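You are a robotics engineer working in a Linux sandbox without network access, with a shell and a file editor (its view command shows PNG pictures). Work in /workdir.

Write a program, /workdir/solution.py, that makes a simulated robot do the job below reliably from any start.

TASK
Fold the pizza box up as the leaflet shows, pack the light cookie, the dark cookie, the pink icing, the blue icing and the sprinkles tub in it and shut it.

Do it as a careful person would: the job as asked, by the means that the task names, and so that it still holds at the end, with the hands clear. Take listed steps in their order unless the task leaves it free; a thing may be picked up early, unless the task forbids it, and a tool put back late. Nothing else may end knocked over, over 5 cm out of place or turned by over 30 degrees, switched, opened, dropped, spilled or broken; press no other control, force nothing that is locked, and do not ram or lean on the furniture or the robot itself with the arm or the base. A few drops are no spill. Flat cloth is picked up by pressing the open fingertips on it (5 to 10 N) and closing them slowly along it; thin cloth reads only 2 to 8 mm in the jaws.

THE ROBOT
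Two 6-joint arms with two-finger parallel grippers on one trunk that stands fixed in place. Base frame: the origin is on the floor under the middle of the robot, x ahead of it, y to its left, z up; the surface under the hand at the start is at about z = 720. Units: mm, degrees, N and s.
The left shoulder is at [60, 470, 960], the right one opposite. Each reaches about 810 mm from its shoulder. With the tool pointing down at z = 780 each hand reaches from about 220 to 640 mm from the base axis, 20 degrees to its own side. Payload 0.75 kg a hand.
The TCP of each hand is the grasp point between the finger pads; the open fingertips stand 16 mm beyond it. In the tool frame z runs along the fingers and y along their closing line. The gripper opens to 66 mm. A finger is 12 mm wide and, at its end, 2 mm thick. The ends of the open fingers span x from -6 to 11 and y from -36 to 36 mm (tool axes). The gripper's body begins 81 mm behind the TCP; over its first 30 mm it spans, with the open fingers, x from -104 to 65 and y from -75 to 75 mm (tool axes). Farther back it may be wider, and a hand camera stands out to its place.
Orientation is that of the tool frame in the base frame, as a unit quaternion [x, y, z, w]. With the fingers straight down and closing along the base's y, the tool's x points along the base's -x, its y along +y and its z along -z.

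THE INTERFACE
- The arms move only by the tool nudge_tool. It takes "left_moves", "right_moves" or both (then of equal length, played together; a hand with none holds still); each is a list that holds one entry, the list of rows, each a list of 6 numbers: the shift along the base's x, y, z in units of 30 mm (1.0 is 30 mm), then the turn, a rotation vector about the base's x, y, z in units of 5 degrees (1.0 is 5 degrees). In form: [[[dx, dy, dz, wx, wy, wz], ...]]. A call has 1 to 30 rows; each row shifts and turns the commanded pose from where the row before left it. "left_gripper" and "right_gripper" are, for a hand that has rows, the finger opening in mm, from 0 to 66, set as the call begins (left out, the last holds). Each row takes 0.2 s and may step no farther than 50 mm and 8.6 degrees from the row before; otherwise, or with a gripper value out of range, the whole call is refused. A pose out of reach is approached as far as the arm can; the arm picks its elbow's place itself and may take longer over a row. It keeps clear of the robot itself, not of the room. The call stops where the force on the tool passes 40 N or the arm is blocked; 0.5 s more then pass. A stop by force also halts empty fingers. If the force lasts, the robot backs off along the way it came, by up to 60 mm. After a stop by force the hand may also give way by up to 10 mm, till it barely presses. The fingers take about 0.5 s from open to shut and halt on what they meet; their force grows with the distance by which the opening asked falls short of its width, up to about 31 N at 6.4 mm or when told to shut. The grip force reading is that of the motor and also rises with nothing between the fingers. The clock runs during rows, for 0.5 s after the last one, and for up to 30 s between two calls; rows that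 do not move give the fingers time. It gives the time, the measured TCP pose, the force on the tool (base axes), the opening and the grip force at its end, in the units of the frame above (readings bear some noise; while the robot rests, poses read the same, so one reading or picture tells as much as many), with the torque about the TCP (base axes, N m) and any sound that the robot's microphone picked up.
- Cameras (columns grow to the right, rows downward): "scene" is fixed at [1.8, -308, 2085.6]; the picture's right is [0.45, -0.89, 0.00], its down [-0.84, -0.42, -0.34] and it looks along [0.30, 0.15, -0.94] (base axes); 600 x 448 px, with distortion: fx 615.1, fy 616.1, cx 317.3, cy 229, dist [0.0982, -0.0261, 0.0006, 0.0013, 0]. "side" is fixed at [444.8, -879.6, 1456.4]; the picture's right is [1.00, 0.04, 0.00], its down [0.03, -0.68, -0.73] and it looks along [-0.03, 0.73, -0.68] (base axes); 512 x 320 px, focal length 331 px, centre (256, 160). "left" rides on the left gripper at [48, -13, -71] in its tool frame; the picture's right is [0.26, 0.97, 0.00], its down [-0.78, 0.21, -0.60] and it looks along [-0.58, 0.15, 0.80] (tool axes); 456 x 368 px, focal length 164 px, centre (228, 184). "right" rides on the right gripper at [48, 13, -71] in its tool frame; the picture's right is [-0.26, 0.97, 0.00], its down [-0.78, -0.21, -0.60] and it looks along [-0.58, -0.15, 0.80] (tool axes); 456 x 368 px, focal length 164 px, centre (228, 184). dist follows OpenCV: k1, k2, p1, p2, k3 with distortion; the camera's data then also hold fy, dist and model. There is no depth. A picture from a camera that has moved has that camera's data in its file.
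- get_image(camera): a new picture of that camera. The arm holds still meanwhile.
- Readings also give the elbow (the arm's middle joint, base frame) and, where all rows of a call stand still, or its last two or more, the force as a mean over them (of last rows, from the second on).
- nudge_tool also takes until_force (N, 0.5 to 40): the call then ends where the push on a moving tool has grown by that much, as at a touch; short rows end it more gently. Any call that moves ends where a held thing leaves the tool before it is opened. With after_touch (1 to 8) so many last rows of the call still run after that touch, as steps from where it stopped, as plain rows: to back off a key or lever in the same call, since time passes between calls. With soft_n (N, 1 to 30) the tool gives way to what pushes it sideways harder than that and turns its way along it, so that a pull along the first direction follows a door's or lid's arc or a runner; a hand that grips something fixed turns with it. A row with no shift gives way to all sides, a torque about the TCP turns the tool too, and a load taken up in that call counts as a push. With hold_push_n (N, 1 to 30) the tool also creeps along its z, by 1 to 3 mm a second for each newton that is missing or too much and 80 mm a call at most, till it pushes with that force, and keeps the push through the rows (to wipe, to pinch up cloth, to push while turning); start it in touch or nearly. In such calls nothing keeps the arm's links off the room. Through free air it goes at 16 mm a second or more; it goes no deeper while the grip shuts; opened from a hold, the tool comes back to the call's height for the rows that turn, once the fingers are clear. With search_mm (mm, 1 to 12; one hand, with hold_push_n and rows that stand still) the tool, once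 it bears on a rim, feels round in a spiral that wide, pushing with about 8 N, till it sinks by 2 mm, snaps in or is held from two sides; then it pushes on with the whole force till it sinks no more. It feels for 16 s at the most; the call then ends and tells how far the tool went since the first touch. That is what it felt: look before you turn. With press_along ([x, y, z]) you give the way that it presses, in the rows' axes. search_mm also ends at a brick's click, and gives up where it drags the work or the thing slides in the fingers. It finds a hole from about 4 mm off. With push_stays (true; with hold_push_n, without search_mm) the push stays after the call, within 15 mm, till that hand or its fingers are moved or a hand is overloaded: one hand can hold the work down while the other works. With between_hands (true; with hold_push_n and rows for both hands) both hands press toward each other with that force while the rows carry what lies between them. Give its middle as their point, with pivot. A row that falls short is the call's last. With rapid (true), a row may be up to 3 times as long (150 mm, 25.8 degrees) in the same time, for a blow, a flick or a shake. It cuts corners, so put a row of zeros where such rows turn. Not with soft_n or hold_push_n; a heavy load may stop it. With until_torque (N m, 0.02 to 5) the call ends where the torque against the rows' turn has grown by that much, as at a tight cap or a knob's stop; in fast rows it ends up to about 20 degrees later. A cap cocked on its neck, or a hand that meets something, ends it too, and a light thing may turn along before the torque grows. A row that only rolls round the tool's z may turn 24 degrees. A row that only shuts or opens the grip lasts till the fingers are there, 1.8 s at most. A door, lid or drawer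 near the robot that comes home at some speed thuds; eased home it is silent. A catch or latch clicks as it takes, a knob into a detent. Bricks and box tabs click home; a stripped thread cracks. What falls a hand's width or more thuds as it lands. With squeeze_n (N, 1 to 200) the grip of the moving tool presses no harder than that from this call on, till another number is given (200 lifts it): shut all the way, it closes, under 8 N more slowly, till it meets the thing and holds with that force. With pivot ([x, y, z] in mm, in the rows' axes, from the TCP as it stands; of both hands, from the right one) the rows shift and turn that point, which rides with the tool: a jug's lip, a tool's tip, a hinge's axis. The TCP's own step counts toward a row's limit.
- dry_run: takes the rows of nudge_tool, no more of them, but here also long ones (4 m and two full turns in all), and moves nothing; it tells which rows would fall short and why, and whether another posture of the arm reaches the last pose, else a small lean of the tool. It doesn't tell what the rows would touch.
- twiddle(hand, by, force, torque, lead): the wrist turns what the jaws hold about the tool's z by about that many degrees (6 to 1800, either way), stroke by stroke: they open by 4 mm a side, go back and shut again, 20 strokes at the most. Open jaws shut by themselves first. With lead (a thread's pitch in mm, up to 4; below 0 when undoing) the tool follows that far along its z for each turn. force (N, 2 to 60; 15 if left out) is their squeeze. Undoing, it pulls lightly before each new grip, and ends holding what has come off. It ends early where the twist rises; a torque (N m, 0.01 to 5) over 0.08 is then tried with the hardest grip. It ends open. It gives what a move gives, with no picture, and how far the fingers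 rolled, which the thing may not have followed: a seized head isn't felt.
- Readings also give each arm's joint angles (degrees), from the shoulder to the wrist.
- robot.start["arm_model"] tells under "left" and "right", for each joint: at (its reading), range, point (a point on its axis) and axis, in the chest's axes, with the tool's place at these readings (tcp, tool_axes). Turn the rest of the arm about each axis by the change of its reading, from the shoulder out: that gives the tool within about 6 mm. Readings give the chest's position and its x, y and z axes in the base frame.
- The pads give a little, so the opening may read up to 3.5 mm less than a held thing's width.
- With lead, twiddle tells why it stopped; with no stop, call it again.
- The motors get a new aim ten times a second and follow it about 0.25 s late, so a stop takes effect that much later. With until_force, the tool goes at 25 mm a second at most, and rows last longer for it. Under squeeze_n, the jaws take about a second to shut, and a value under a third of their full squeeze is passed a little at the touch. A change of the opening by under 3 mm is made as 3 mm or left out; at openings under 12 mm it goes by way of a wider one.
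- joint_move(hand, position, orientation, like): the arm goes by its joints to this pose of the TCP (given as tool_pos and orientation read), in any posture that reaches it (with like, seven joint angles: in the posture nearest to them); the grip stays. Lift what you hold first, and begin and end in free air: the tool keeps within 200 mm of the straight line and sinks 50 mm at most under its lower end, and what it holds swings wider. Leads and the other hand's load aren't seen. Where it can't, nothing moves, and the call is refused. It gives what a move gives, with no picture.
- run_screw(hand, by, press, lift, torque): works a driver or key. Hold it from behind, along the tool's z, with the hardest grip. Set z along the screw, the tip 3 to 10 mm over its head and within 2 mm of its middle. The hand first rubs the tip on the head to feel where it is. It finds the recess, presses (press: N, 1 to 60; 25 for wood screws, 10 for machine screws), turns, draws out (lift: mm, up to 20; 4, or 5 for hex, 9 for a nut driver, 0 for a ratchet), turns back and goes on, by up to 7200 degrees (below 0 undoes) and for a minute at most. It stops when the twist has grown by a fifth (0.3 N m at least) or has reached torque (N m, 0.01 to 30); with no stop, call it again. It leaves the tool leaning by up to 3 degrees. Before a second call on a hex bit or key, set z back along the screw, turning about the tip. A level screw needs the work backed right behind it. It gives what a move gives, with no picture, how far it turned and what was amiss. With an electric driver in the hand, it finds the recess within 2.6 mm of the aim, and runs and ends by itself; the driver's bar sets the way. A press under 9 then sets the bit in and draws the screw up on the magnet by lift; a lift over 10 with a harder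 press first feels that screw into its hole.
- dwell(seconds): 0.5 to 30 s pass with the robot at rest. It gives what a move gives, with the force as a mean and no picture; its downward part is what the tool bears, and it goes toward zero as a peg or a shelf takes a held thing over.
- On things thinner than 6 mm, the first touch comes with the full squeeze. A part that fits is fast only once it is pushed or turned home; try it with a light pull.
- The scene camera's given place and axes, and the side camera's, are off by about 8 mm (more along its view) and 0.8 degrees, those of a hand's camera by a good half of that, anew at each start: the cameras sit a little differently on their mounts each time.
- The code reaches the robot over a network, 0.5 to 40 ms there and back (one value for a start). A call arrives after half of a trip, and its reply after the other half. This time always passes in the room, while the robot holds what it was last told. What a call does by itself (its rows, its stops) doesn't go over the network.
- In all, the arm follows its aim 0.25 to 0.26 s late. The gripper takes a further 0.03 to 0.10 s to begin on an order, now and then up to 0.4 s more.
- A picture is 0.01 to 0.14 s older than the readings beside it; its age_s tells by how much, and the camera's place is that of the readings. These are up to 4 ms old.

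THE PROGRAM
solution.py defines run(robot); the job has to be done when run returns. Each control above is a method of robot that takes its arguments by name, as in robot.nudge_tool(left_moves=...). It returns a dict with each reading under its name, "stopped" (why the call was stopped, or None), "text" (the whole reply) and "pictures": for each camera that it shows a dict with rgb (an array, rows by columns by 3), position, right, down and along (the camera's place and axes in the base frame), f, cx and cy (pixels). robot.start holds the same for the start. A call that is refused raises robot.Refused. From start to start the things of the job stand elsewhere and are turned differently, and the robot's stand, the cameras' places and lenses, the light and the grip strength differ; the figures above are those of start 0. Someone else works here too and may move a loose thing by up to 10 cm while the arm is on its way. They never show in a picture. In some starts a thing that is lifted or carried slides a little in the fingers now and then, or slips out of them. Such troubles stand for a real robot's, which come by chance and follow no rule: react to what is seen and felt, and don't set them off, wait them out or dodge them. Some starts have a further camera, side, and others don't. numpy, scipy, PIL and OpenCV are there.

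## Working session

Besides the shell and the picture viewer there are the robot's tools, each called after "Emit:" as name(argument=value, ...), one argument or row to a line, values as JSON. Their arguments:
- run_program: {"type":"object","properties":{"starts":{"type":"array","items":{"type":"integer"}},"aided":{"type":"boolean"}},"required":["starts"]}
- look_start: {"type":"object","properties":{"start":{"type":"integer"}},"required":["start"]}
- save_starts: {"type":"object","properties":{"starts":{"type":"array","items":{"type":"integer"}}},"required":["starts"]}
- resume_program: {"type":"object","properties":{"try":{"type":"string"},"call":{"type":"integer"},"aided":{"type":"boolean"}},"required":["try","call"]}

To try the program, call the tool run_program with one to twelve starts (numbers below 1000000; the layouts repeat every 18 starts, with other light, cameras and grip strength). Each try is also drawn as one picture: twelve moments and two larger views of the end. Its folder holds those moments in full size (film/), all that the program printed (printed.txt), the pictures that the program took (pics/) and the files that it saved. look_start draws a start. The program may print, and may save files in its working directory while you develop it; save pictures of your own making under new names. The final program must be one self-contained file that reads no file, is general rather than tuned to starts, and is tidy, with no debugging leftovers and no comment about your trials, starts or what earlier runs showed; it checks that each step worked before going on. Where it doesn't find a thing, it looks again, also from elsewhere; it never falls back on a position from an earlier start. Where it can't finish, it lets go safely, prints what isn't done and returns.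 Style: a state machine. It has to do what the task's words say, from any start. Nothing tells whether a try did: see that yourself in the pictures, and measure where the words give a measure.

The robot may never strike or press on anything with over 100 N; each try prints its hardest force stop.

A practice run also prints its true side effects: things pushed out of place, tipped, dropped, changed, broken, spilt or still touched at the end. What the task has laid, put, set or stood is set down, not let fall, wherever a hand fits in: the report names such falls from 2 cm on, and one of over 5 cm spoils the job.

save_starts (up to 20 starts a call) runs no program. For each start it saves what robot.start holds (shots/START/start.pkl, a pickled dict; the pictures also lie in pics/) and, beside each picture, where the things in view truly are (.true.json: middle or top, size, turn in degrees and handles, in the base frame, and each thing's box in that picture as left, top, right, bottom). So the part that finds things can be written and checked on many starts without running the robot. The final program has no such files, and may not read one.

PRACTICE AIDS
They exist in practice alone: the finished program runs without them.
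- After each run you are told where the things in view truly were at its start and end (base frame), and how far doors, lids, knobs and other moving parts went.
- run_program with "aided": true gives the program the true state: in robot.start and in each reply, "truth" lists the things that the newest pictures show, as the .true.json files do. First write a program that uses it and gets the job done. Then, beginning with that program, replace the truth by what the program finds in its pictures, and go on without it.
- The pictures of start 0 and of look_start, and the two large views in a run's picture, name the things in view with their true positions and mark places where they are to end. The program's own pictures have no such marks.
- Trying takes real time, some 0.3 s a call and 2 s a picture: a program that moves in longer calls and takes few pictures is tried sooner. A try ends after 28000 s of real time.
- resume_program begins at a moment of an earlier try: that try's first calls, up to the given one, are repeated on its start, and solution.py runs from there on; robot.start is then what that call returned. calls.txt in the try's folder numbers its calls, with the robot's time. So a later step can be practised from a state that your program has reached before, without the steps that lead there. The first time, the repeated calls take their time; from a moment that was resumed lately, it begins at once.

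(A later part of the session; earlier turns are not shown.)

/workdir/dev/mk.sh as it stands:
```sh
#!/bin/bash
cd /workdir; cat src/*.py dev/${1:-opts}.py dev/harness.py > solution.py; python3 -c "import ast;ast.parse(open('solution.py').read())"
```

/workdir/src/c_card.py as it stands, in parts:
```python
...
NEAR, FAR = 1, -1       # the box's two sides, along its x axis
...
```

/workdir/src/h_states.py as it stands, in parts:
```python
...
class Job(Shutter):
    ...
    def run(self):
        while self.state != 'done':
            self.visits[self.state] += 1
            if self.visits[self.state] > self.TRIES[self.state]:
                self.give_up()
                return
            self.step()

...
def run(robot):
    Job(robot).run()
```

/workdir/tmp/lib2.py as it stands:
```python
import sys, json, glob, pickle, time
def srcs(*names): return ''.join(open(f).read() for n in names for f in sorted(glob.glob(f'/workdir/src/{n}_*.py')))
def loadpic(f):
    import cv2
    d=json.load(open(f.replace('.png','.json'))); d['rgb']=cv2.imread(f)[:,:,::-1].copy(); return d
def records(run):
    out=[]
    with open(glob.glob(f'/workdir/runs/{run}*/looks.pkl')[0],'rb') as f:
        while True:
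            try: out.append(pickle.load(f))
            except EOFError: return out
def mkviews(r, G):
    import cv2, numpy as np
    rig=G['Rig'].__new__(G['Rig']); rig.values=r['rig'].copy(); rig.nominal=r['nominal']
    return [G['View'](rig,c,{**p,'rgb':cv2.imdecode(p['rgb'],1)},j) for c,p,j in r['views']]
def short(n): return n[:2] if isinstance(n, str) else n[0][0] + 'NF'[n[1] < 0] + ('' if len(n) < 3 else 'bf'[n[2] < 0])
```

```bash
cd /workdir && cat src/d_vision.py src/d_with_things.py; cat dev/harness.py
```

```text
# ---------------------------------------------------------------------------------------- seeing the card

STEADY = vec(.5, .5, .5, .12, .12, .12)     # how far a hand camera strays from its calibration


class Rig:
    """The arms' faults and the errors of the cameras' mounts (a shift and a turn each), as one vector."""
    FAULT = {'left': slice(0, 12), 'right': slice(12, 24)}
    MOUNT = {'left': slice(24, 30), 'right': slice(30, 36), 'scene': slice(36, 42), 'side': slice(42, 48)}
    DOUBT = vec(*(2, 2, 2, 4, 2.5, 3.5, 5, 5, 3, .4, .4, 0) * 2, *(6, 6, 8, .5, .5, .5) * 2, *(8, 8, 15, .8, .8, .8) * 2)

    def __init__(self, start):
        self.values, self.nominal = np.zeros(len(self.DOUBT)), {}
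        for camera, picture in start['pictures'].items():
            eye = vec(*picture['position'])
            R = Rotation.from_matrix(np.c_[picture['right'], picture['down'], picture['along']]).as_matrix()
            if camera in SHOULDER:
                tool = Rotation.from_quat(start[camera + '_orientation']).as_matrix()
                eye, R = (eye - start[camera + '_tool_pos']) @ tool - TIP, tool.T @ R
            self.nominal[camera] = eye, R

    def camera_pose(self, camera, joints):
        """The camera's place and axes, and how it moves with each of the values."""
        eye, R = self.nominal[camera]
        twists = np.zeros((len(self.values), 6))
        if camera in SHOULDER:
            (tip, tool), points, axes = links(camera, joints, self.values[self.FAULT[camera]])
            eye, R = tip + tool @ eye, tool @ R
            twists[self.FAULT[camera]] = [*map(spin, axes, points), *freedoms(np.eye(3), points[0])]
        error = self.values[self.MOUNT[camera]]
        eye, R = eye + R @ error[:3], R @ turn(error[3:])
        twists[self.MOUNT[camera]] = freedoms(R, eye)
        return eye, R, twists


class View:
    """A picture, prepared for finding edges, and the pose of the camera that took it."""

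    def __init__(self, rig, camera, picture, joints=None):
        self.rig, self.camera, self.joints, self.slack = rig, camera, joints, np.zeros(6)
        self.rgb = np.ascontiguousarray(picture['rgb'])
        self.focal = vec(picture['f'], picture.get('fy', picture['f']))
        self.centre = vec(picture['cx'], picture['cy']) - .5
        self.distortion = vec(*picture.get('dist', (0,) * 5))
        brightest = self.rgb.max(2)
        dark = (brightest < .36 * np.percentile(brightest, 92)).astype(np.uint8)
        robot = cv2.dilate(cv2.erode(dark, np.ones((7, 7))), np.ones((15, 15)))
        self.clear = (1 - robot).astype(np.float32)
        self.clear[:3] = self.clear[-3:] = self.clear[:, :3] = self.clear[:, -3:] = 0
        self.level = np.log(cv2.GaussianBlur(self.rgb[..., 1:].mean(2, dtype=np.float32), (0, 0), .7) + 20)
        self.faint = .025 + 2.5 * np.median(abs(self.level[2:] - self.level[:-2])[robot[1:-1] == 0])
        self.place()

    def place(self):
        """Sets the camera's pose from the rig and this view's own slack."""
        eye, R, self.twists = self.rig.camera_pose(self.camera, self.joints)
        self.eye, self.R = eye + R @ self.slack[:3], R @ turn(self.slack[3:])

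    def project(self, points):
        local = (points - self.eye) @ self.R
        x, y = np.moveaxis(np.clip(local[..., :2] / np.maximum(local[..., 2:], 1), -1.6, 1.6), -1, 0)
        k1, k2, p1, p2, k3 = self.distortion
        r2 = x * x + y * y
        gain = 1 + r2 * (k1 + r2 * (k2 + r2 * k3))
        bent = (x * gain + 2 * p1 * x * y + p2 * (r2 + 2 * x * x), y * gain + p1 * (r2 + 2 * y * y) + 2 * p2 * x * y)
        return np.stack(bent, -1) * self.focal + self.centre

    @staticmethod
    def read(image, pixels):
        """The image's values at rows of pixels."""
        if not pixels.size:
            return np.zeros(pixels.shape[:2])
        return cv2.remap(image, pixels.astype(np.float32), None, cv2.INTER_LINEAR, borderMode=cv2.BORDER_CONSTANT)

    def strength(self, response):
        """From 0 for no edge to 1 for a plain one."""
        response = np.maximum(response, 0) ** 2
        return response / (response + self.faint ** 2)

    def edge_maps(self, spread):
        """For each of eight directions, where an edge across it is within so many pixels."""
        down, right = np.gradient(2 * self.level)
        disc = cv2.getStructuringElement(cv2.MORPH_ELLIPSE, (2 * spread + 1,) * 2)
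        maps = []
        for c, s in zip(*cos_sin(np.arange(8) * 22.5)):
            across = abs(c * right + s * down) - abs(c * down - s * right)
            near = cv2.dilate((self.strength(across) * self.clear).astype(np.float32), disc)
            maps.append((cv2.GaussianBlur(near, (0, 0), spread / 2) - cv2.GaussianBlur(near, (0, 0), 4 * spread)) * self.clear)
        return np.array(maps)


class Edges:
    """The card's edges that a view would show: cut edges, as steps or dark strips, and outer folds."""

    def __init__(self, box, view, chosen=slice(None), masked=True):
        part, fold = BLANK.part[chosen], BLANK.fold[chosen]
        R = box.R[part]
        point = box.points()[chosen]
        along, face = np.einsum('nij,nj->ni', R, BLANK.along[chosen]), R[:, :, 2]
        other = box.R[np.take(BLANK.parent, part), :, 2]
        sight = unit(view.eye - point)
        out = np.cross(along, face)
        facing = (sight * face).sum(1)
        strip = ~fold & ((sight * out).sum(1) > 0)
        convex = (np.minimum(facing, (sight * other).sum(1)) < -.05) & (box.values[part + 2] > 40)
        seen_face = face * np.sign(facing)[:, None]
        point += HALF_THICKNESS * np.where(fold[:, None], -unit(face + other + 1e-6), seen_face * ~strip[:, None])
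        pixel, *nudged = view.project(point + np.r_[[0 * along], [along, out, seen_face]])
        tangent, outward, upward = nudged - pixel
        normal = unit(tangent[:, ::-1] * (1, -1) + 1e-9)
        normal *= np.where((normal * outward).sum(1) < 0, -1, 1)[:, None]
        width = 2 * HALF_THICKNESS * abs((normal * upward).sum(1)) * strip
        weight = np.minimum(np.linalg.norm(tangent, axis=1) / .4, 1) * np.where(fold, .5 * convex, 1)
        keep = (weight > 0) & ((point - view.eye) @ view.R[:, 2] > 30)
        keep &= ~box.hides(point, view.eye) & ~box.slots_behind(point, view.eye)
        if masked:
            keep &= view.read(view.clear, pixel[:, None])[:, 0] > .99
        self.view, self.part, self.point, self.weight = view, part[keep], point[keep], weight[keep]
        self.pixel, self.normal, self.width = pixel[keep], normal[keep], width[keep]
        self.bright = (~fold & (strip | (seen_face[:, 2] > .8)))[keep]

    def response(self, offsets):
        """How plainly each edge shows at these distances across it."""
        half = self.width[:, None] / 2

        def level(shift):
            return self.view.read(self.view.level, self.pixel[:, None] + self.normal[:, None] * (offsets + shift)[..., None])

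        inside, outside = level(-half - 1), level(half + 1)
        step = inside - level(-half + 1)
        step = np.where(self.bright[:, None], step, abs(step))
        line = np.minimum(inside, outside) - level(0 * half)
        return np.where(half > .25, np.maximum(.6 * step, 1.5 * line), step)

    def support(self):
        """How much the picture speaks for these edges, less what chance would give."""
        return self.weight @ (self.view.strength(self.response(vec(-.6, 0, .6)).max(1)) - .4)

    def match(self, reach):
        """For each edge: its miss in pixels, a weight, and how its pixel moves with a twist of the card."""
        offsets = np.arange(-reach - .5, reach + .6, .5)
        response = self.response(offsets)
        liking = np.sqrt(np.maximum(response, 0)) * self.view.strength(response) * np.exp(-.5 * (offsets / reach) ** 2)
        liking[:, 1:-1] *= (response[:, 1:-1] >= response[:, :-2]) & (response[:, 1:-1] >= response[:, 2:])
        best = liking[:, 1:-1].argmax(1) + 1
        before, peak, after = (response[np.arange(len(best)), best + k] for k in (-1, 0, 1))
        miss = offsets[best] + .25 * np.clip((after - before) / np.maximum(2 * peak - before - after, 1e-6), -1, 1)
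        weight = self.weight * self.view.strength(peak) * (liking[np.arange(len(best)), best] > 0)
        pull = np.einsum('kni,ni->nk', self.view.project(self.point + np.eye(3)[:, None]) - self.pixel, self.normal)
        return miss, weight, np.c_[pull, np.cross(self.point, pull)]

    def search(self, maps, pixels):
        """The coarse support for each of many placings, given as the pixels where the edges would be."""
        direction = np.round(np.degrees(np.arctan2(self.normal[:, 1], self.normal[:, 0])) / 22.5).astype(int) % 8
        cell = np.clip(np.round(pixels), 0, vec(*maps.shape[:0:-1]) - 1).astype(int)
        return maps[direction, cell[..., 1], cell[..., 0]] @ self.weight


def grid(*axes):
    return np.stack(np.meshgrid(*axes), -1).reshape(-1, len(axes))


def locate(box, view, reach, swing):
    """The card as it is folded, at the place within reach (mm) and swing (degrees) where the view shows it."""
    for spread, step in ((3, 9), (1, 3)):
        maps = view.edge_maps(spread)
        shifts = grid(*[np.arange(-reach, reach + 1, step)] * 2, [0])
        found = []
        for yaw in box.yaw + np.arange(-swing, swing + .1, step / 4):
            edges = Edges(box.placed(*box.values[:2], yaw), view, slice(0, None, 3), masked=False)
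            score = edges.search(maps, view.project(edges.point + shifts[:, None]))
            found.append((score.max(), *(box.middle + shifts[score.argmax()])[:2], yaw))
        box, reach, swing = box.placed(*max(found)[1:]), 15, 4.5
    return box


def fit(box, views, reaches, doubt=0., rig_doubt=0., slack_doubt=None, guess=None):
    """Fits the card's values, the rig and each view's slack to the edges, each as far as its doubt allows."""
    rig, size = views[0].rig, len(box.values)
    guess = box.values if guess is None else guess
    slack = [STEADY * (view.camera in SHOULDER) if slack_doubt is None else slack_doubt for view in views]
    scale = np.r_[doubt + np.zeros(size), rig_doubt + np.zeros(len(rig.values)), np.ravel(slack)]
    first = size + len(rig.values)
    for reach in reaches:
        rows, misses, weights = [], [], []
        for k, view in enumerate(views):
            edges = Edges(box, view)
            miss, weight, pull = edges.match(reach)
            row = np.zeros((len(miss), len(scale)))
            row[:, :size] = pull @ box.twists().T * BLANK.carries[np.r_[0, 0, :size - 2]].T[edges.part]
            row[:, size:first] = -pull @ view.twists.T
            row[:, first + 6 * k:first + 6 * k + 6] = -pull @ np.transpose(freedoms(view.R, view.eye))
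            rows.append(row * scale), misses.append(miss), weights.append(weight)
        J, miss, weight = map(np.concatenate, (rows, misses, weights))
        state = np.r_[box.values - guess, rig.values, np.ravel([view.slack for view in views])]
        state = state / np.where(scale > 0, scale, np.inf)
        step, stiffness = np.zeros(len(scale)), np.ones(len(scale))
        for spread in np.geomspace(reach / 2, max(reach / 6, .5), 5):
            trust = weight / (1 + ((miss - J @ step) / spread) ** 2) / (2 * spread) ** 2
            step = np.linalg.solve(J.T @ (J * trust[:, None]) + np.diag(stiffness), J.T @ (trust * miss) - stiffness * state)
            strain = ((state + step)[first:].reshape(-1, 6) ** 2).mean(1)
            stiffness[first:] = np.repeat(1 / (1 + strain / 4), 6)
        step *= scale
        box = Box(box.values + step[:size])
        rig.values += step[size:first]
        for view, change in zip(views, step[first:].reshape(-1, 6)):
            view.slack += change
            view.place()
    return box


def agreement(box, views):
    """The share of the card's visible edges that the views bear out."""
    edges = [Edges(box, view) for view in views]
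    return .4 + sum(e.support() for e in edges) / max(sum(e.weight.sum() for e in edges), 20)


def find_blank(view):
    """The flat blank in a view of the scene."""
    box = locate(Box.flat(400, -250, 180), view, 200, 60)
    box = fit(box, [view], (3, 2), np.r_[9, 9, 3, np.zeros(len(box.values) - 3)])
    if agreement(box, [view]) < .5:
        raise Trouble('the blank is not to be seen')
    return box


def register(box, view):
    """Gives a hand camera's view the slack that brings the card's edges onto those in its picture."""
    edges, maps = Edges(box, view, slice(0, None, 2), masked=False), view.edge_maps(3)
    swings = grid(np.arange(-13, 13.1, 1.3), np.arange(-13, 13.1, 1.3), np.arange(-8, 8.1, 2))
    turned = view.R @ Rotation.from_rotvec(np.radians(-swings)).as_matrix() @ view.R.T
    found = []
    for closer in np.arange(-30, 31, 10):
        shift = closer * unit(edges.point.mean(0) - view.eye)
        score = edges.search(maps, view.project(view.eye + (edges.point - view.eye - shift) @ turned.transpose(0, 2, 1)))
        found.append((score.max(), *(shift @ view.R), *swings[score.argmax()]))
    view.slack += max(found)[1:]
    view.place()
    fit(box, [view], (8, 6, 4, 3, 2, 2), slack_doubt=vec(30, 30, 30, 6, 6, 6))


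def calibrate(box, views):
    """Fits the rig to many views of the flat blank; gives the blank and the views that agree."""
    for view in views:
        if view.camera in SHOULDER:
            register(box, view)
    sure = [view for view in views if agreement(box, [view]) > .6]
    doubt = np.r_[50, 50, 5, np.zeros(len(box.values) - 3)]
    box = fit(box, sure or views, (3, 3, 3, 2), doubt, Rig.DOUBT)
    for view in views:
        view.slack[:] = 0
        view.place()
    box = fit(box, views, (5, 3, 2, 1.5), doubt, Rig.DOUBT)
    return box, [view for view in views if agreement(box, [view]) > .6]


def support(box, views, chosen=slice(None)):
    return sum(Edges(box, view, chosen).support() for view in views)


def scan(box, views, names, expected, trust):
    """The card with a chain of creases at the angles that the views show; it takes evidence to leave the expected."""
    def score(box, chosen=slice(None)):
        surprise = sum(abs(box[name] - expected[name]) for name in names)
        return support(box, views, chosen) - min(surprise / 4, trust) - 99 * (not box.can_rest)

    carried = BLANK.carries[BLANK.names.index(names[0])][BLANK.part]
    ranges = [np.arange(0, 86, 21) if name == 'ridge' else np.arange(-18 if name in EARS + ['flap'] else -3, 115, 2 + len(names))
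              for name in names]
    boxes = [box.with_angles(dict(zip(names, angles))) for angles in grid(*ranges)]
    boxes = sorted((box for box in boxes if box.can_rest), key=lambda box: -score(box, carried))
    return max([box, *boxes[:4 * len(names) ** 2]], key=score)


def track(expected, views, names=(), trust=99):
    """The card as the views show it, of which the first is the scene's. The named creases may be anywhere."""
    doubt = np.r_[30, 30, 10, np.full(len(BLANK.names) - 1, .7 * bool(names))]
    doubt[[Box.index(name) for name in names]] = 8
    for reach, swing in ((126, 36), (216, 90)):
        boxes = [fit(box, views, (5, 3, 2), doubt * (doubt > 8)) for box in (expected, locate(expected, views[0], reach, swing))]
        box = max(boxes, key=lambda box: support(box, views))
        for chain in CHAINS:
            if set(chain) <= set(names):
                box = scan(box, views, chain, expected, trust)
        for _ in range(2):
            for name in names:
                box = scan(box, views, [name], expected, trust)
            box = fit(box, views, (3, 2, 1.5), doubt)
        if agreement(box, views) > .6:
            break
    return box


# ---------------------------------------------------------------------------------------- seeing the things
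# A colour is the logarithms of red to green, of blue to green and of brightness, against the table's grey.

Thing = namedtuple('Thing', 'name colour slot radius height squeeze')
COOKIE, TUB = (27, 16, 4), (21, 23, 6)
THINGS = [Thing('light cookie', (.21, -.43, .05), (36, 40), *COOKIE),
          Thing('dark cookie', (.29, -.12, -.86), (36, -36), *COOKIE),
          Thing('pink icing', (.39, .19, -.05), (-47, 52), *TUB),
          Thing('blue icing', (-.5, .25, .05), (-29, 2), *TUB),
          Thing('sprinkles tub', (.12, -.85, .25), (-47, -48), *TUB)]
TEAL = (-.8, .02, -.3)
PALETTE = [thing.colour for thing in THINGS] + [TEAL, (-.45, .02, -.2), (0, 0, .2), (.03, -.04, -.5), (0, 0, -1.3)]
TRAY_FLOOR, BOX_FLOOR = 4, 3
WORKTOP = vec(460, -90), vec(225, 470)      # middle and half size of the region where things are sought


def coloured(view, colour):
    """Where in the picture this is the nearest colour of the palette."""
    red, green, blue = np.moveaxis(np.log(view.rgb + 12.), 2, 0)
    seen = np.dstack([red - green, blue - green, green])
    grey = (np.hypot(red - green, blue - green) < .25) & (green > np.median(green))
    seen -= np.median(seen[grey], 0) if grey.any() else 0
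    misses = [(((seen - entry) * (1, 1.3, .25)) ** 2).sum(2) for entry in PALETTE]
    return ((np.argmin(misses, 0) == PALETTE.index(colour)) & (np.min(misses, 0) < .4)).astype(np.float32)


def map_of(view, colour, middle, half, height):
    """A map, at a millimetre a cell, of where a colour lies at this height; and the cells' places."""
    xs, ys = (np.arange(m - h, m + h + 1) for m, h in zip(middle, half))
    places = np.dstack(np.meshgrid(xs, ys, [TABLE + height], indexing='ij'))
    return view.read(coloured(view, colour), view.project(places)), places


def find_thing(view, thing, middle, half, floor=TRAY_FLOOR):
    """Where a thing stands, as the place that most looks like a disc of its colour; None if there is none."""
    shown, places = map_of(view, thing.colour, middle, half, floor + .8 * thing.height)
    distance = np.hypot(*np.mgrid[-40:41, -40:41]) - (thing.radius - 2)
    disc, ring = np.clip(.5 - distance / 6, 0, 1), (distance > 5) & (distance < 12)
    score = cv2.filter2D(shown, -1, disc / disc.sum() - ring / ring.sum(), borderType=cv2.BORDER_CONSTANT)
    return places.reshape(-1, 3)[score.argmax()] * (1, 1, 0) + (TABLE + floor) * Z if score.max() > .4 else None


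def find_tray(view):
    """The tray's corners."""
    shown, places = map_of(view, TEAL, *WORKTOP, 8)
    patches = cv2.findContours(cv2.morphologyEx((shown > .5).astype(np.uint8), cv2.MORPH_OPEN, np.ones((7, 7))),
                               cv2.RETR_EXTERNAL, cv2.CHAIN_APPROX_SIMPLE)[0]
    patches = [patch for patch in patches if cv2.contourArea(patch) > 1000]
    if not patches:
        raise Trouble('the tray is not to be seen')
    return (cv2.boxPoints(cv2.minAreaRect(np.concatenate(patches)))[:, ::-1] + places[0, 0, :2]).astype(np.float32)


# ======================================================================== DEV HARNESS
import pickle, glob, time, os, sys
np.set_printoptions(suppress=True, precision=1, linewidth=220)
TNAME = {'front': 'front wall', 'ridge': 'wall top', 'inner': 'inner wall', 'back': 'back wall', 'lid': 'lid', 'flap': 'lid flap'}
for _s, _w in ((NEAR, 'right'), (FAR, 'left')):
    TNAME['side', _s] = _w + ' side'; TNAME['wing', _s] = _w + ' lid wing'
    TNAME['ear', _s, FRONT] = _w + ' front ear'; TNAME['ear', _s, BACK] = _w + ' back ear'
def short(n): return n[:2] if isinstance(n, str) else n[0][0] + 'NF'[n[1] < 0] + ('' if len(n) < 3 else 'bf'[n[2] < 0])
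import builtins
def print(*a, file=None, **k):
    if file is not None: return builtins.print(*a, file=file, **k)
    with open('log.txt', 'a') as fh: builtins.print(*a, file=fh, **k)
class Dev:
    truth, fresh, views, gauge, clock, calls, items = {}, {}, [], None, 0., 0, {}
def true_values():
    T = Dev.fresh
    if 'pizza box' not in T: return None
    m = {'right side': (91.5, 0), 'left side': (-91.5, 0), 'front wall': (0, -96.5), 'back wall': (0, 96.5)}
    pa = [(0, 0)] + [v for k, v in m.items() if 'pizza box ' + k in T]
    pb = [T['pizza box']['centre'][:2]] + [T['pizza box ' + k]['pivot'][:2] for k in m if 'pizza box ' + k in T]
    pa, pb = np.array(pa, float), np.array(pb); H = (pa - pa.mean(0)).T @ (pb - pb.mean(0))
    yaw = np.degrees(np.arctan2(H[0, 1] - H[1, 0], H[0, 0] + H[1, 1])) % 360 if len(pa) > 2 else T['pizza box']['yaw'] % 360
    c = pb.mean(0) - turn(yaw * Z)[:2, :2] @ pa.mean(0)
    return np.r_[c, yaw, [Dev.truth.get('pizza box ' + TNAME[n], {}).get('now', 0.) for n in BLANK.names[1:]]]
def gauged(v):
    if Dev.gauge is None or v is None: return v
    mine, true = Dev.gauge; v = v.copy(); d = mine[2] - true[2]
    v[:2] = mine[:2] + turn(d * Z)[:2, :2] @ (v[:2] - true[:2]); v[2] += d
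    return v
def pack_pic(p): return {**p, 'rgb': cv2.imencode('.png', np.ascontiguousarray(p['rgb']))[1]}
def record(job, kind, expected, names, views):
    t = gauged(true_values())
    with open('looks.pkl', 'ab') as f:
        pickle.dump(dict(kind=kind, state=job.state, clock=Dev.clock, calls=Dev.calls, expected=expected, names=names, truth=t, raw=true_values(),
                         seen=list(Dev.fresh), things=dict(Dev.fresh), got=job.box.values.copy(), rig=job.rig.values.copy(), nominal=job.rig.nominal, views=views), f)
    return t
Dev.verbose = None
def peek(what, hand):
    if what is True: return ''
    cam, *names = what; Dev.fresh = {}; Dev.job.robot.get_image(camera=cam or hand); t = gauged(true_values())
    return ' '.join(f'{short(n)}={Dev.truth["pizza box " + TNAME[n]]["now"]:.0f}' + '?' * ('pizza box ' + TNAME[n] not in Dev.fresh) for n in names) + ('' if t is None else f' d{(t[:3] - Dev.job.box.values[:3]).round().astype(int)} t{Dev.fresh["pizza box"].get("tilt")}')
def say(*a): print(f'{Dev.clock:.0f}s#{Dev.calls}', *a)
def patch(cls, name):
    def deco(g):
        f = getattr(cls, name); setattr(cls, name, lambda s, *a, **k: g(f, s, *a, **k))
    return deco
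@patch(Bench, 'view')
def _(f, s, camera):
    v = f(s, camera); Dev.views.append((camera, pack_pic(Dev.picture), v.joints)); return v
@patch(Bench, 'look')
def _(f, s, *a, **k):
    expected, names, Dev.views, Dev.fresh = s.box.values.copy(), list(s.unsure), [], {}
    out = f(s, *a, **k); t = record(s, 'look', expected, names, Dev.views)
    if t is None:
        print('   saw', (s.box.values[:3] - expected[:3]), *[f'{short(n)}={s.box[n]:.0f}' for n in names]); return out
    e = s.box.values - t
    bad = [n for n in BLANK.names[1:] if n in names or abs(e[Box.index(n)]) > 4]
    print('   moved', (t[:3] - expected[:3]).round().astype(int), 'err', e[:3], *[f'{short(n)}={t[Box.index(n)]:.0f}({e[Box.index(n)]:+.0f})' for n in bad])
    if USE_TRUTH:
        v = s.box.values.copy(); v[3:] = t[3:]
        if abs(e[:2]).max() > 6 or abs(e[2]) > 2: v[:3] = t[:3]
        s.box = Box(v)
    return out
@patch(Bench, 'approach')
def _(f, s, arm, pose, gap):
    expected, Dev.views, Dev.fresh = s.box.values.copy(), [], {}
    try: return f(s, arm, pose, gap)
    finally:
        if EXTRA and not Dev.views: s.view(arm.hand); s.view('scene')
        if Dev.views: record(s, 'approach', expected, [], Dev.views)
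@patch(Job, 'survey')
def _(f, s):
    Dev.views, Dev.fresh = [], {}; out = f(s); t = true_values()
    record(s, 'survey', s.box.values.copy(), [], Dev.views)
    if t is not None: Dev.gauge = s.box.values[:3].copy(), t[:3]
    say('survey', s.box.values[:3], None if t is None else s.box.values[:3] - t[:3], 'longer', round(s.right.longer, 1)); return out
for _n in LOUD:
    @patch(Job, _n)
    def _(f, s, *a, _n=_n, **k):
        say(_n, *[x.name if isinstance(x, Thing) else x.hand if isinstance(x, Arm) else x for x in a if isinstance(x, (Thing, Arm)) or np.size(x) < 4]); old = Dev.verbose; Dev.verbose = VERBOSE.get(_n, old)
        try: return f(s, *a, **k)
        finally: Dev.verbose = old
def true_place(thing):
    t = Dev.truth.get(thing.name)
    if t is None or Dev.gauge is None: return None
    return np.r_[gauged(np.r_[t['centre'][:2], 0.])[:2], t['centre'][2]]
@patch(Job, 'find_things')
def _(f, s):
    Dev.views, Dev.fresh = [], {}
    try: f(s)
    finally: record(s, 'things', s.box.values.copy(), [], Dev.views)
    out = []
    for th in THINGS:
        p = true_place(th); q = s.places[th]
        out.append(th.name[:2] + ('' if not s.packed(th) else str(((q - s.box.middle) @ s.box.axes)[:2].round().astype(int)))
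                   + ('' if p is None else f'e{(q - p)[:2].round().astype(int)}' + (f"T{Dev.truth[th.name].get('tilt')}" if Dev.truth[th.name].get('tilt') else '')))
    print('   things', *out)
@patch(Job, 'take_thing')
def _(f, s, arm, thing, R):
    try: floor = f(s, arm, thing, R)
    finally:
        p = true_place(thing)
        print('   took tilt', round(np.degrees(np.arccos(-R[2, 2]))), 'gap', arm.gap, 'off', None if p is None else ((arm.pose[0] - p) @ R)[:2].round(1), 'z', round(arm.pose[0][2] - TABLE, 1))
    return floor
def snapshot(job):
    d = {k: v for k, v in job.__dict__.items() if k not in ('robot', 'left', 'right', 'rig', 'box', 'places', 'taken_at', 'goes', 'misses')}
    arms = {a.hand: {k: v for k, v in a.__dict__.items() if k not in ('robot', 'fault', 'reading')} for a in (job.left, job.right)}
    return dict(job=d, arms=arms, rig=(job.rig.values, job.rig.nominal), box=job.box.values, dev=(Dev.truth, Dev.gauge, Dev.calls),
                key=(Dev.clock, Dev.last['left_tool_pos'], Dev.last['right_tool_pos']))
def restore(job, r):
    for fn in sorted(glob.glob('/workdir/runs/*/state.pkl'))[::-1]:
        with open(fn, 'rb') as f:
            while True:
                try: S = pickle.load(f)
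                except Exception: break
                if not isinstance(S, dict) or 'key' not in S: break
                c, l, rr = S['key']
                if abs(c - r['clock']) < .25 and np.allclose(l, r['left_tool_pos'], atol=1) and np.allclose(rr, r['right_tool_pos'], atol=1):
                    job.__dict__.update(S['job']); job.rig.values[:], job.rig.nominal = S['rig']; job.box = Box(S['box'])
                    job.visits = Counter()
                    for a in (job.left, job.right): a.__dict__.update(S['arms'][a.hand])
                    Dev.truth, Dev.gauge, Dev.calls = S['dev']; print('restored', fn.split('/')[-2], c, job.state); return
    print('NOT restored'); raise SystemExit
@patch(Job, 'step')
def _(f, s):
    with open('state.pkl', 'ab') as fh: pickle.dump(snapshot(s), fh)
    with open('steps.txt', 'a') as fh: print(Dev.calls, Dev.clock, s.state, file=fh)
    if s.state == STOP_AT:
        if s.stale: s.look()
        s.state = 'done'; return
    f(s)
def run(robot):
    Dev.last, Dev.clock = robot.start, robot.start['clock']
    for n in ('nudge_tool', 'joint_move', 'dwell', 'get_image'):
        def g(_f=getattr(robot, n), _n=n, **k):
            r = _f(**k); Dev.calls += 1; Dev.clock = r.get('clock', Dev.clock)
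            if 'left_tool_pos' in r: Dev.last = r
            if _n == 'get_image':
                Dev.picture = r['pictures'][k['camera']]; T = {t['name']: t for t in r.get('truth') or []}; Dev.fresh.update(T); Dev.truth.update(T)
            if Dev.verbose and _n == 'nudge_tool':
                for a in (Dev.job.left, Dev.job.right):
                    if a.hand + '_moves' in k:
                        p = a.pose_at(np.delete(r[a.hand + '_joint angles'], 2) * JOINT_SIGN[a.hand])[0]; B = Dev.job.box
                        say(a.hand[0], ((p - B.middle) @ B.axes).round().astype(int), 'e', ((p - a.aim[0]) @ B.axes).round().astype(int), 'F', (r[a.hand + '_ft_force'] @ B.axes).round().astype(int),
                            'g', k.get(a.hand + '_gripper', ''), r[a.hand + '_finger_gap'], r[a.hand + '_finger_force'], peek(Dev.verbose, a.hand))
            if r.get('stopped'): say('STOP', str(r['stopped'])[15:90]); print(Dev.calls, r['text'], file=open('stops.txt', 'a'))
            for l in r['text'].split('\n'):
                if l.startswith('heard'): say(l[:70])
            return r
        setattr(robot, n, g)
    job = Dev.job = Job(robot)
    if robot.start['clock'] > .5: restore(job, robot.start)
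    t0 = time.process_time()
    try: MAIN(job)
    finally: say('end', job.state, 'cpu', round(time.process_time() - t0))
```

```bash
cd /workdir/tmp && cat dry.py | head -120 && (time timeout 550 python3 dry.py all 2>&1 | uniq | tail -60)
```

```text
"""Kinematic dry run: no physics, the card does what is expected."""
from lib2 import *
exec(''.join(open(f).read() for f in sorted(glob.glob('/workdir/src/*.py'))))
np.set_printoptions(suppress=True,precision=0,linewidth=200)
start=pickle.load(open('/workdir/shots/13/start.pkl','rb'))
class R0: start=start; Refused=KeyError
ST=dict(m=99,low=99,calls=0,x=0); W={}
def track_(s):
    ST['m']=min(ST['m'],s.margin(s.aim)); ST['low']=min(ST['low'],(hull(s.aim)[2:,2]-HULL[2:,3]).min()-TABLE); ST['x']=max(ST['x'],(hull(s.aim)[:,0]+HULL[:,3]).max())
Arm.joints=property(lambda s:s.__dict__.get('q',np.delete(start[s.hand+'_joint angles'],2)*JOINT_SIGN[s.hand]))
Arm.gap=property(lambda s:s.__dict__.get('g',66))
def send(s,rows,gap=None,squeeze=200):
    ST['calls']+=1; s.clicks+=1
    if gap is not None: s.g={4:52.,6:40.}.get(squeeze) or (gap+8 if squeeze==12 and gap else s.g if gap==0 and 20<s.gap<43 and s.gap!=30 and s.gap!=34 and s.gap!=40 else {0:2.}.get(gap,gap))
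def jump(s,pose): s.q=s.solve(pose); s.command=links(s.hand,s.feed())[0]; ST['calls']+=1; track_(s)
_rows=Arm.rows
def rows(s): track_(s); return _rows(s)
Arm.send=send; Arm.jump=jump; Arm.hold=lambda s,t:None; Arm.rows=rows
Bench.view=lambda s,c:None; agreement=lambda *a:1.; support=lambda b,v:-abs(b.values-W['job'].box.values).sum()
find_thing=lambda v,t,m,h,floor=4:vec(*W[t.name][:2],TABLE+floor); find_tray=lambda v:W['tray']
_tr=Job.transfer
def tr(s,arm,thing,goal,a,b):
    _tr(s,arm,thing,goal,a,b); W[thing.name]=goal; ST['note']=f"{arm.hand[0].upper()}{'' if s.in_box(goal,0) else goal[:2]} t{np.degrees(np.arccos(-a[2,2])):.0f}"
Job.transfer=tr
def track(b,*a):
    return b.with_angles({'back':17}) if b['back']==20 else b
L=pickle.load(open('/workdir/tmp/layouts.pkl','rb'))
FOLDED={**{e:88 for e in EARS},('side',1):89,('side',-1):89,'front':90,'ridge':82,'inner':97,'back':18,'lid':-2,('wing',1):90,('wing',-1):90,'flap':68}
def dry(st,place=None,state='sides',angles={},loud=True,fault=0):
    T=L[st]; W.update({t.name:np.array(T[t.name]['centre']) for t in THINGS}); b=T['pizza box']
    c=np.mean([W[t.name][:2] for t in THINGS],0); yaw=T['pink icing']['yaw']; u=turn(yaw*Z)[:2,:2]; c=c+u@vec(0,8.7)
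    W['tray']=np.array([c+u@vec(85*i,135*j) for i,j in((1,1),(1,-1),(-1,-1),(-1,1))],np.float32)
    J=W['job']=Job(R0); J.rig.values[:24]=fault; J.tray=W['tray']; J.box=Box.flat(*(place or (*b['centre'][:2],b['yaw']%360))).with_angles(angles); J.state=state
    for a in (J.left,J.right): a.jump(PARKED[a.hand])
    for n in 'move_blank move_box lift_side stand_side fold_ear tip_over raise_front roll_front lock_front level_ridge fold_wing fold_flap pack shut_lid press_lid'.split():
        def g(*a,_f=getattr(J,n),_n=n):
            ST.update(m=99,low=99,x=0,note='')
            try: out=_f(*a)
            except Trouble as e: ST.setdefault('bad',Counter())[_n,type(e).__name__[0],str(a[0])[:16] if a else '']+=1; raise
            if loud: print(f"{_n[:6]}{ST['note'] or [int(x) for x in (a[0][:2] if 'move' in _n else a)]} m{ST['m']:.0f}"+f" z{ST['low']:.0f} x{ST['x']:.0f}"*(loud>1),end='; ')
            return out
        setattr(J,n,g)
    ST['calls']=0; t0=time.time(); print(st,round(W['tray'][:,1].min()),end=' '); J.run(); print('->',J.state,ST['calls'],dict(ST.pop('bad',{})))
if __name__=='__main__':
    if len(sys.argv)==1: dry(15,loud=2)
    elif sys.argv[1]=='pack':
        for st in L: dry(st,(402,-215,187),'packing',FOLDED)
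    elif sys.argv[1]=='mc':
        rng=np.random.default_rng(int(sys.argv[2]))
        for st in list(L)*2: dry(st,loud=False,fault=rng.normal(size=24)*Rig.DOUBT[:24]*.9)
    else:
        for st in L: dry(st,loud=False)
0 70 -> done 481 {('move_box', 'U', '[ 405. -325.  16'): 1}
1 82 -> done 482 {('move_box', 'U', '[ 405. -325.  16'): 1}
2 -35 -> done 481 {('move_box', 'U', '[ 405. -325.  16'): 1}
3 8 -> done 523 {('move_box', 'U', '[ 405. -325.  16'): 1}
4 1 -> done 481 {('move_box', 'U', '[ 405. -325.  16'): 1}
5 -41 -> done 523 {('move_box', 'U', '[ 405. -325.  16'): 1}
6 -58 -> done 509 {('move_box', 'U', '[ 405. -325.  16'): 1}
7 -30 -> done 481 {('move_box', 'U', '[ 405. -325.  16'): 1}
8 71 -> done 481 {('move_box', 'U', '[ 405. -325.  16'): 1}
9 20 -> done 495 {('move_box', 'U', '[ 405. -325.  16'): 1}
10 49 -> done 481 {('move_box', 'U', '[ 405. -325.  16'): 1}
11 -30 -> done 481 {('move_box', 'U', '[ 405. -325.  16'): 1}
12 -2 -> done 523 {('move_box', 'U', '[ 405. -325.  16'): 1}
13 125 -> done 482 {('move_box', 'U', '[ 405. -325.  16'): 1}
14 -57 -> done 481 {('move_box', 'U', '[ 405. -325.  16'): 1}
15 -106 -> done 473 {('stand_side', 'U', '1'): 1, ('move_box', 'U', '[ 405. -331.  16'): 1, ('fold_flap', 'U', ''): 1}
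16 12 -> done 481 {('move_box', 'U', '[ 405. -325.  16'): 1}
17 44 -> done 481 {('move_box', 'U', '[ 405. -325.  16'): 1}
real	0m57.826s
user	0m57.429s
sys	0m0.106s
```

```bash
cd /workdir && cat > dev/opts.py <<'E'


USE_TRUTH, EXTRA, STOP_AT = False, False, None
LOUD = 'move_blank move_box lift_side stand_side fold_ear tip_over raise_front roll_front lock_front seat_tabs level_ridge fold_wing fold_flap transfer shut_lid press_lid'.split()
VERBOSE = {'shut_lid': ('scene', 'back', 'lid', 'flap', ('wing', NEAR), ('wing', FAR)), 'transfer': True, 'lift_side': True, 'stand_side': True,
           'lock_front': True, 'move_box': True, 'fold_ear': True}
def MAIN(job):
    job.run()
E
dev/mk.sh
```

```text
(no output)
```

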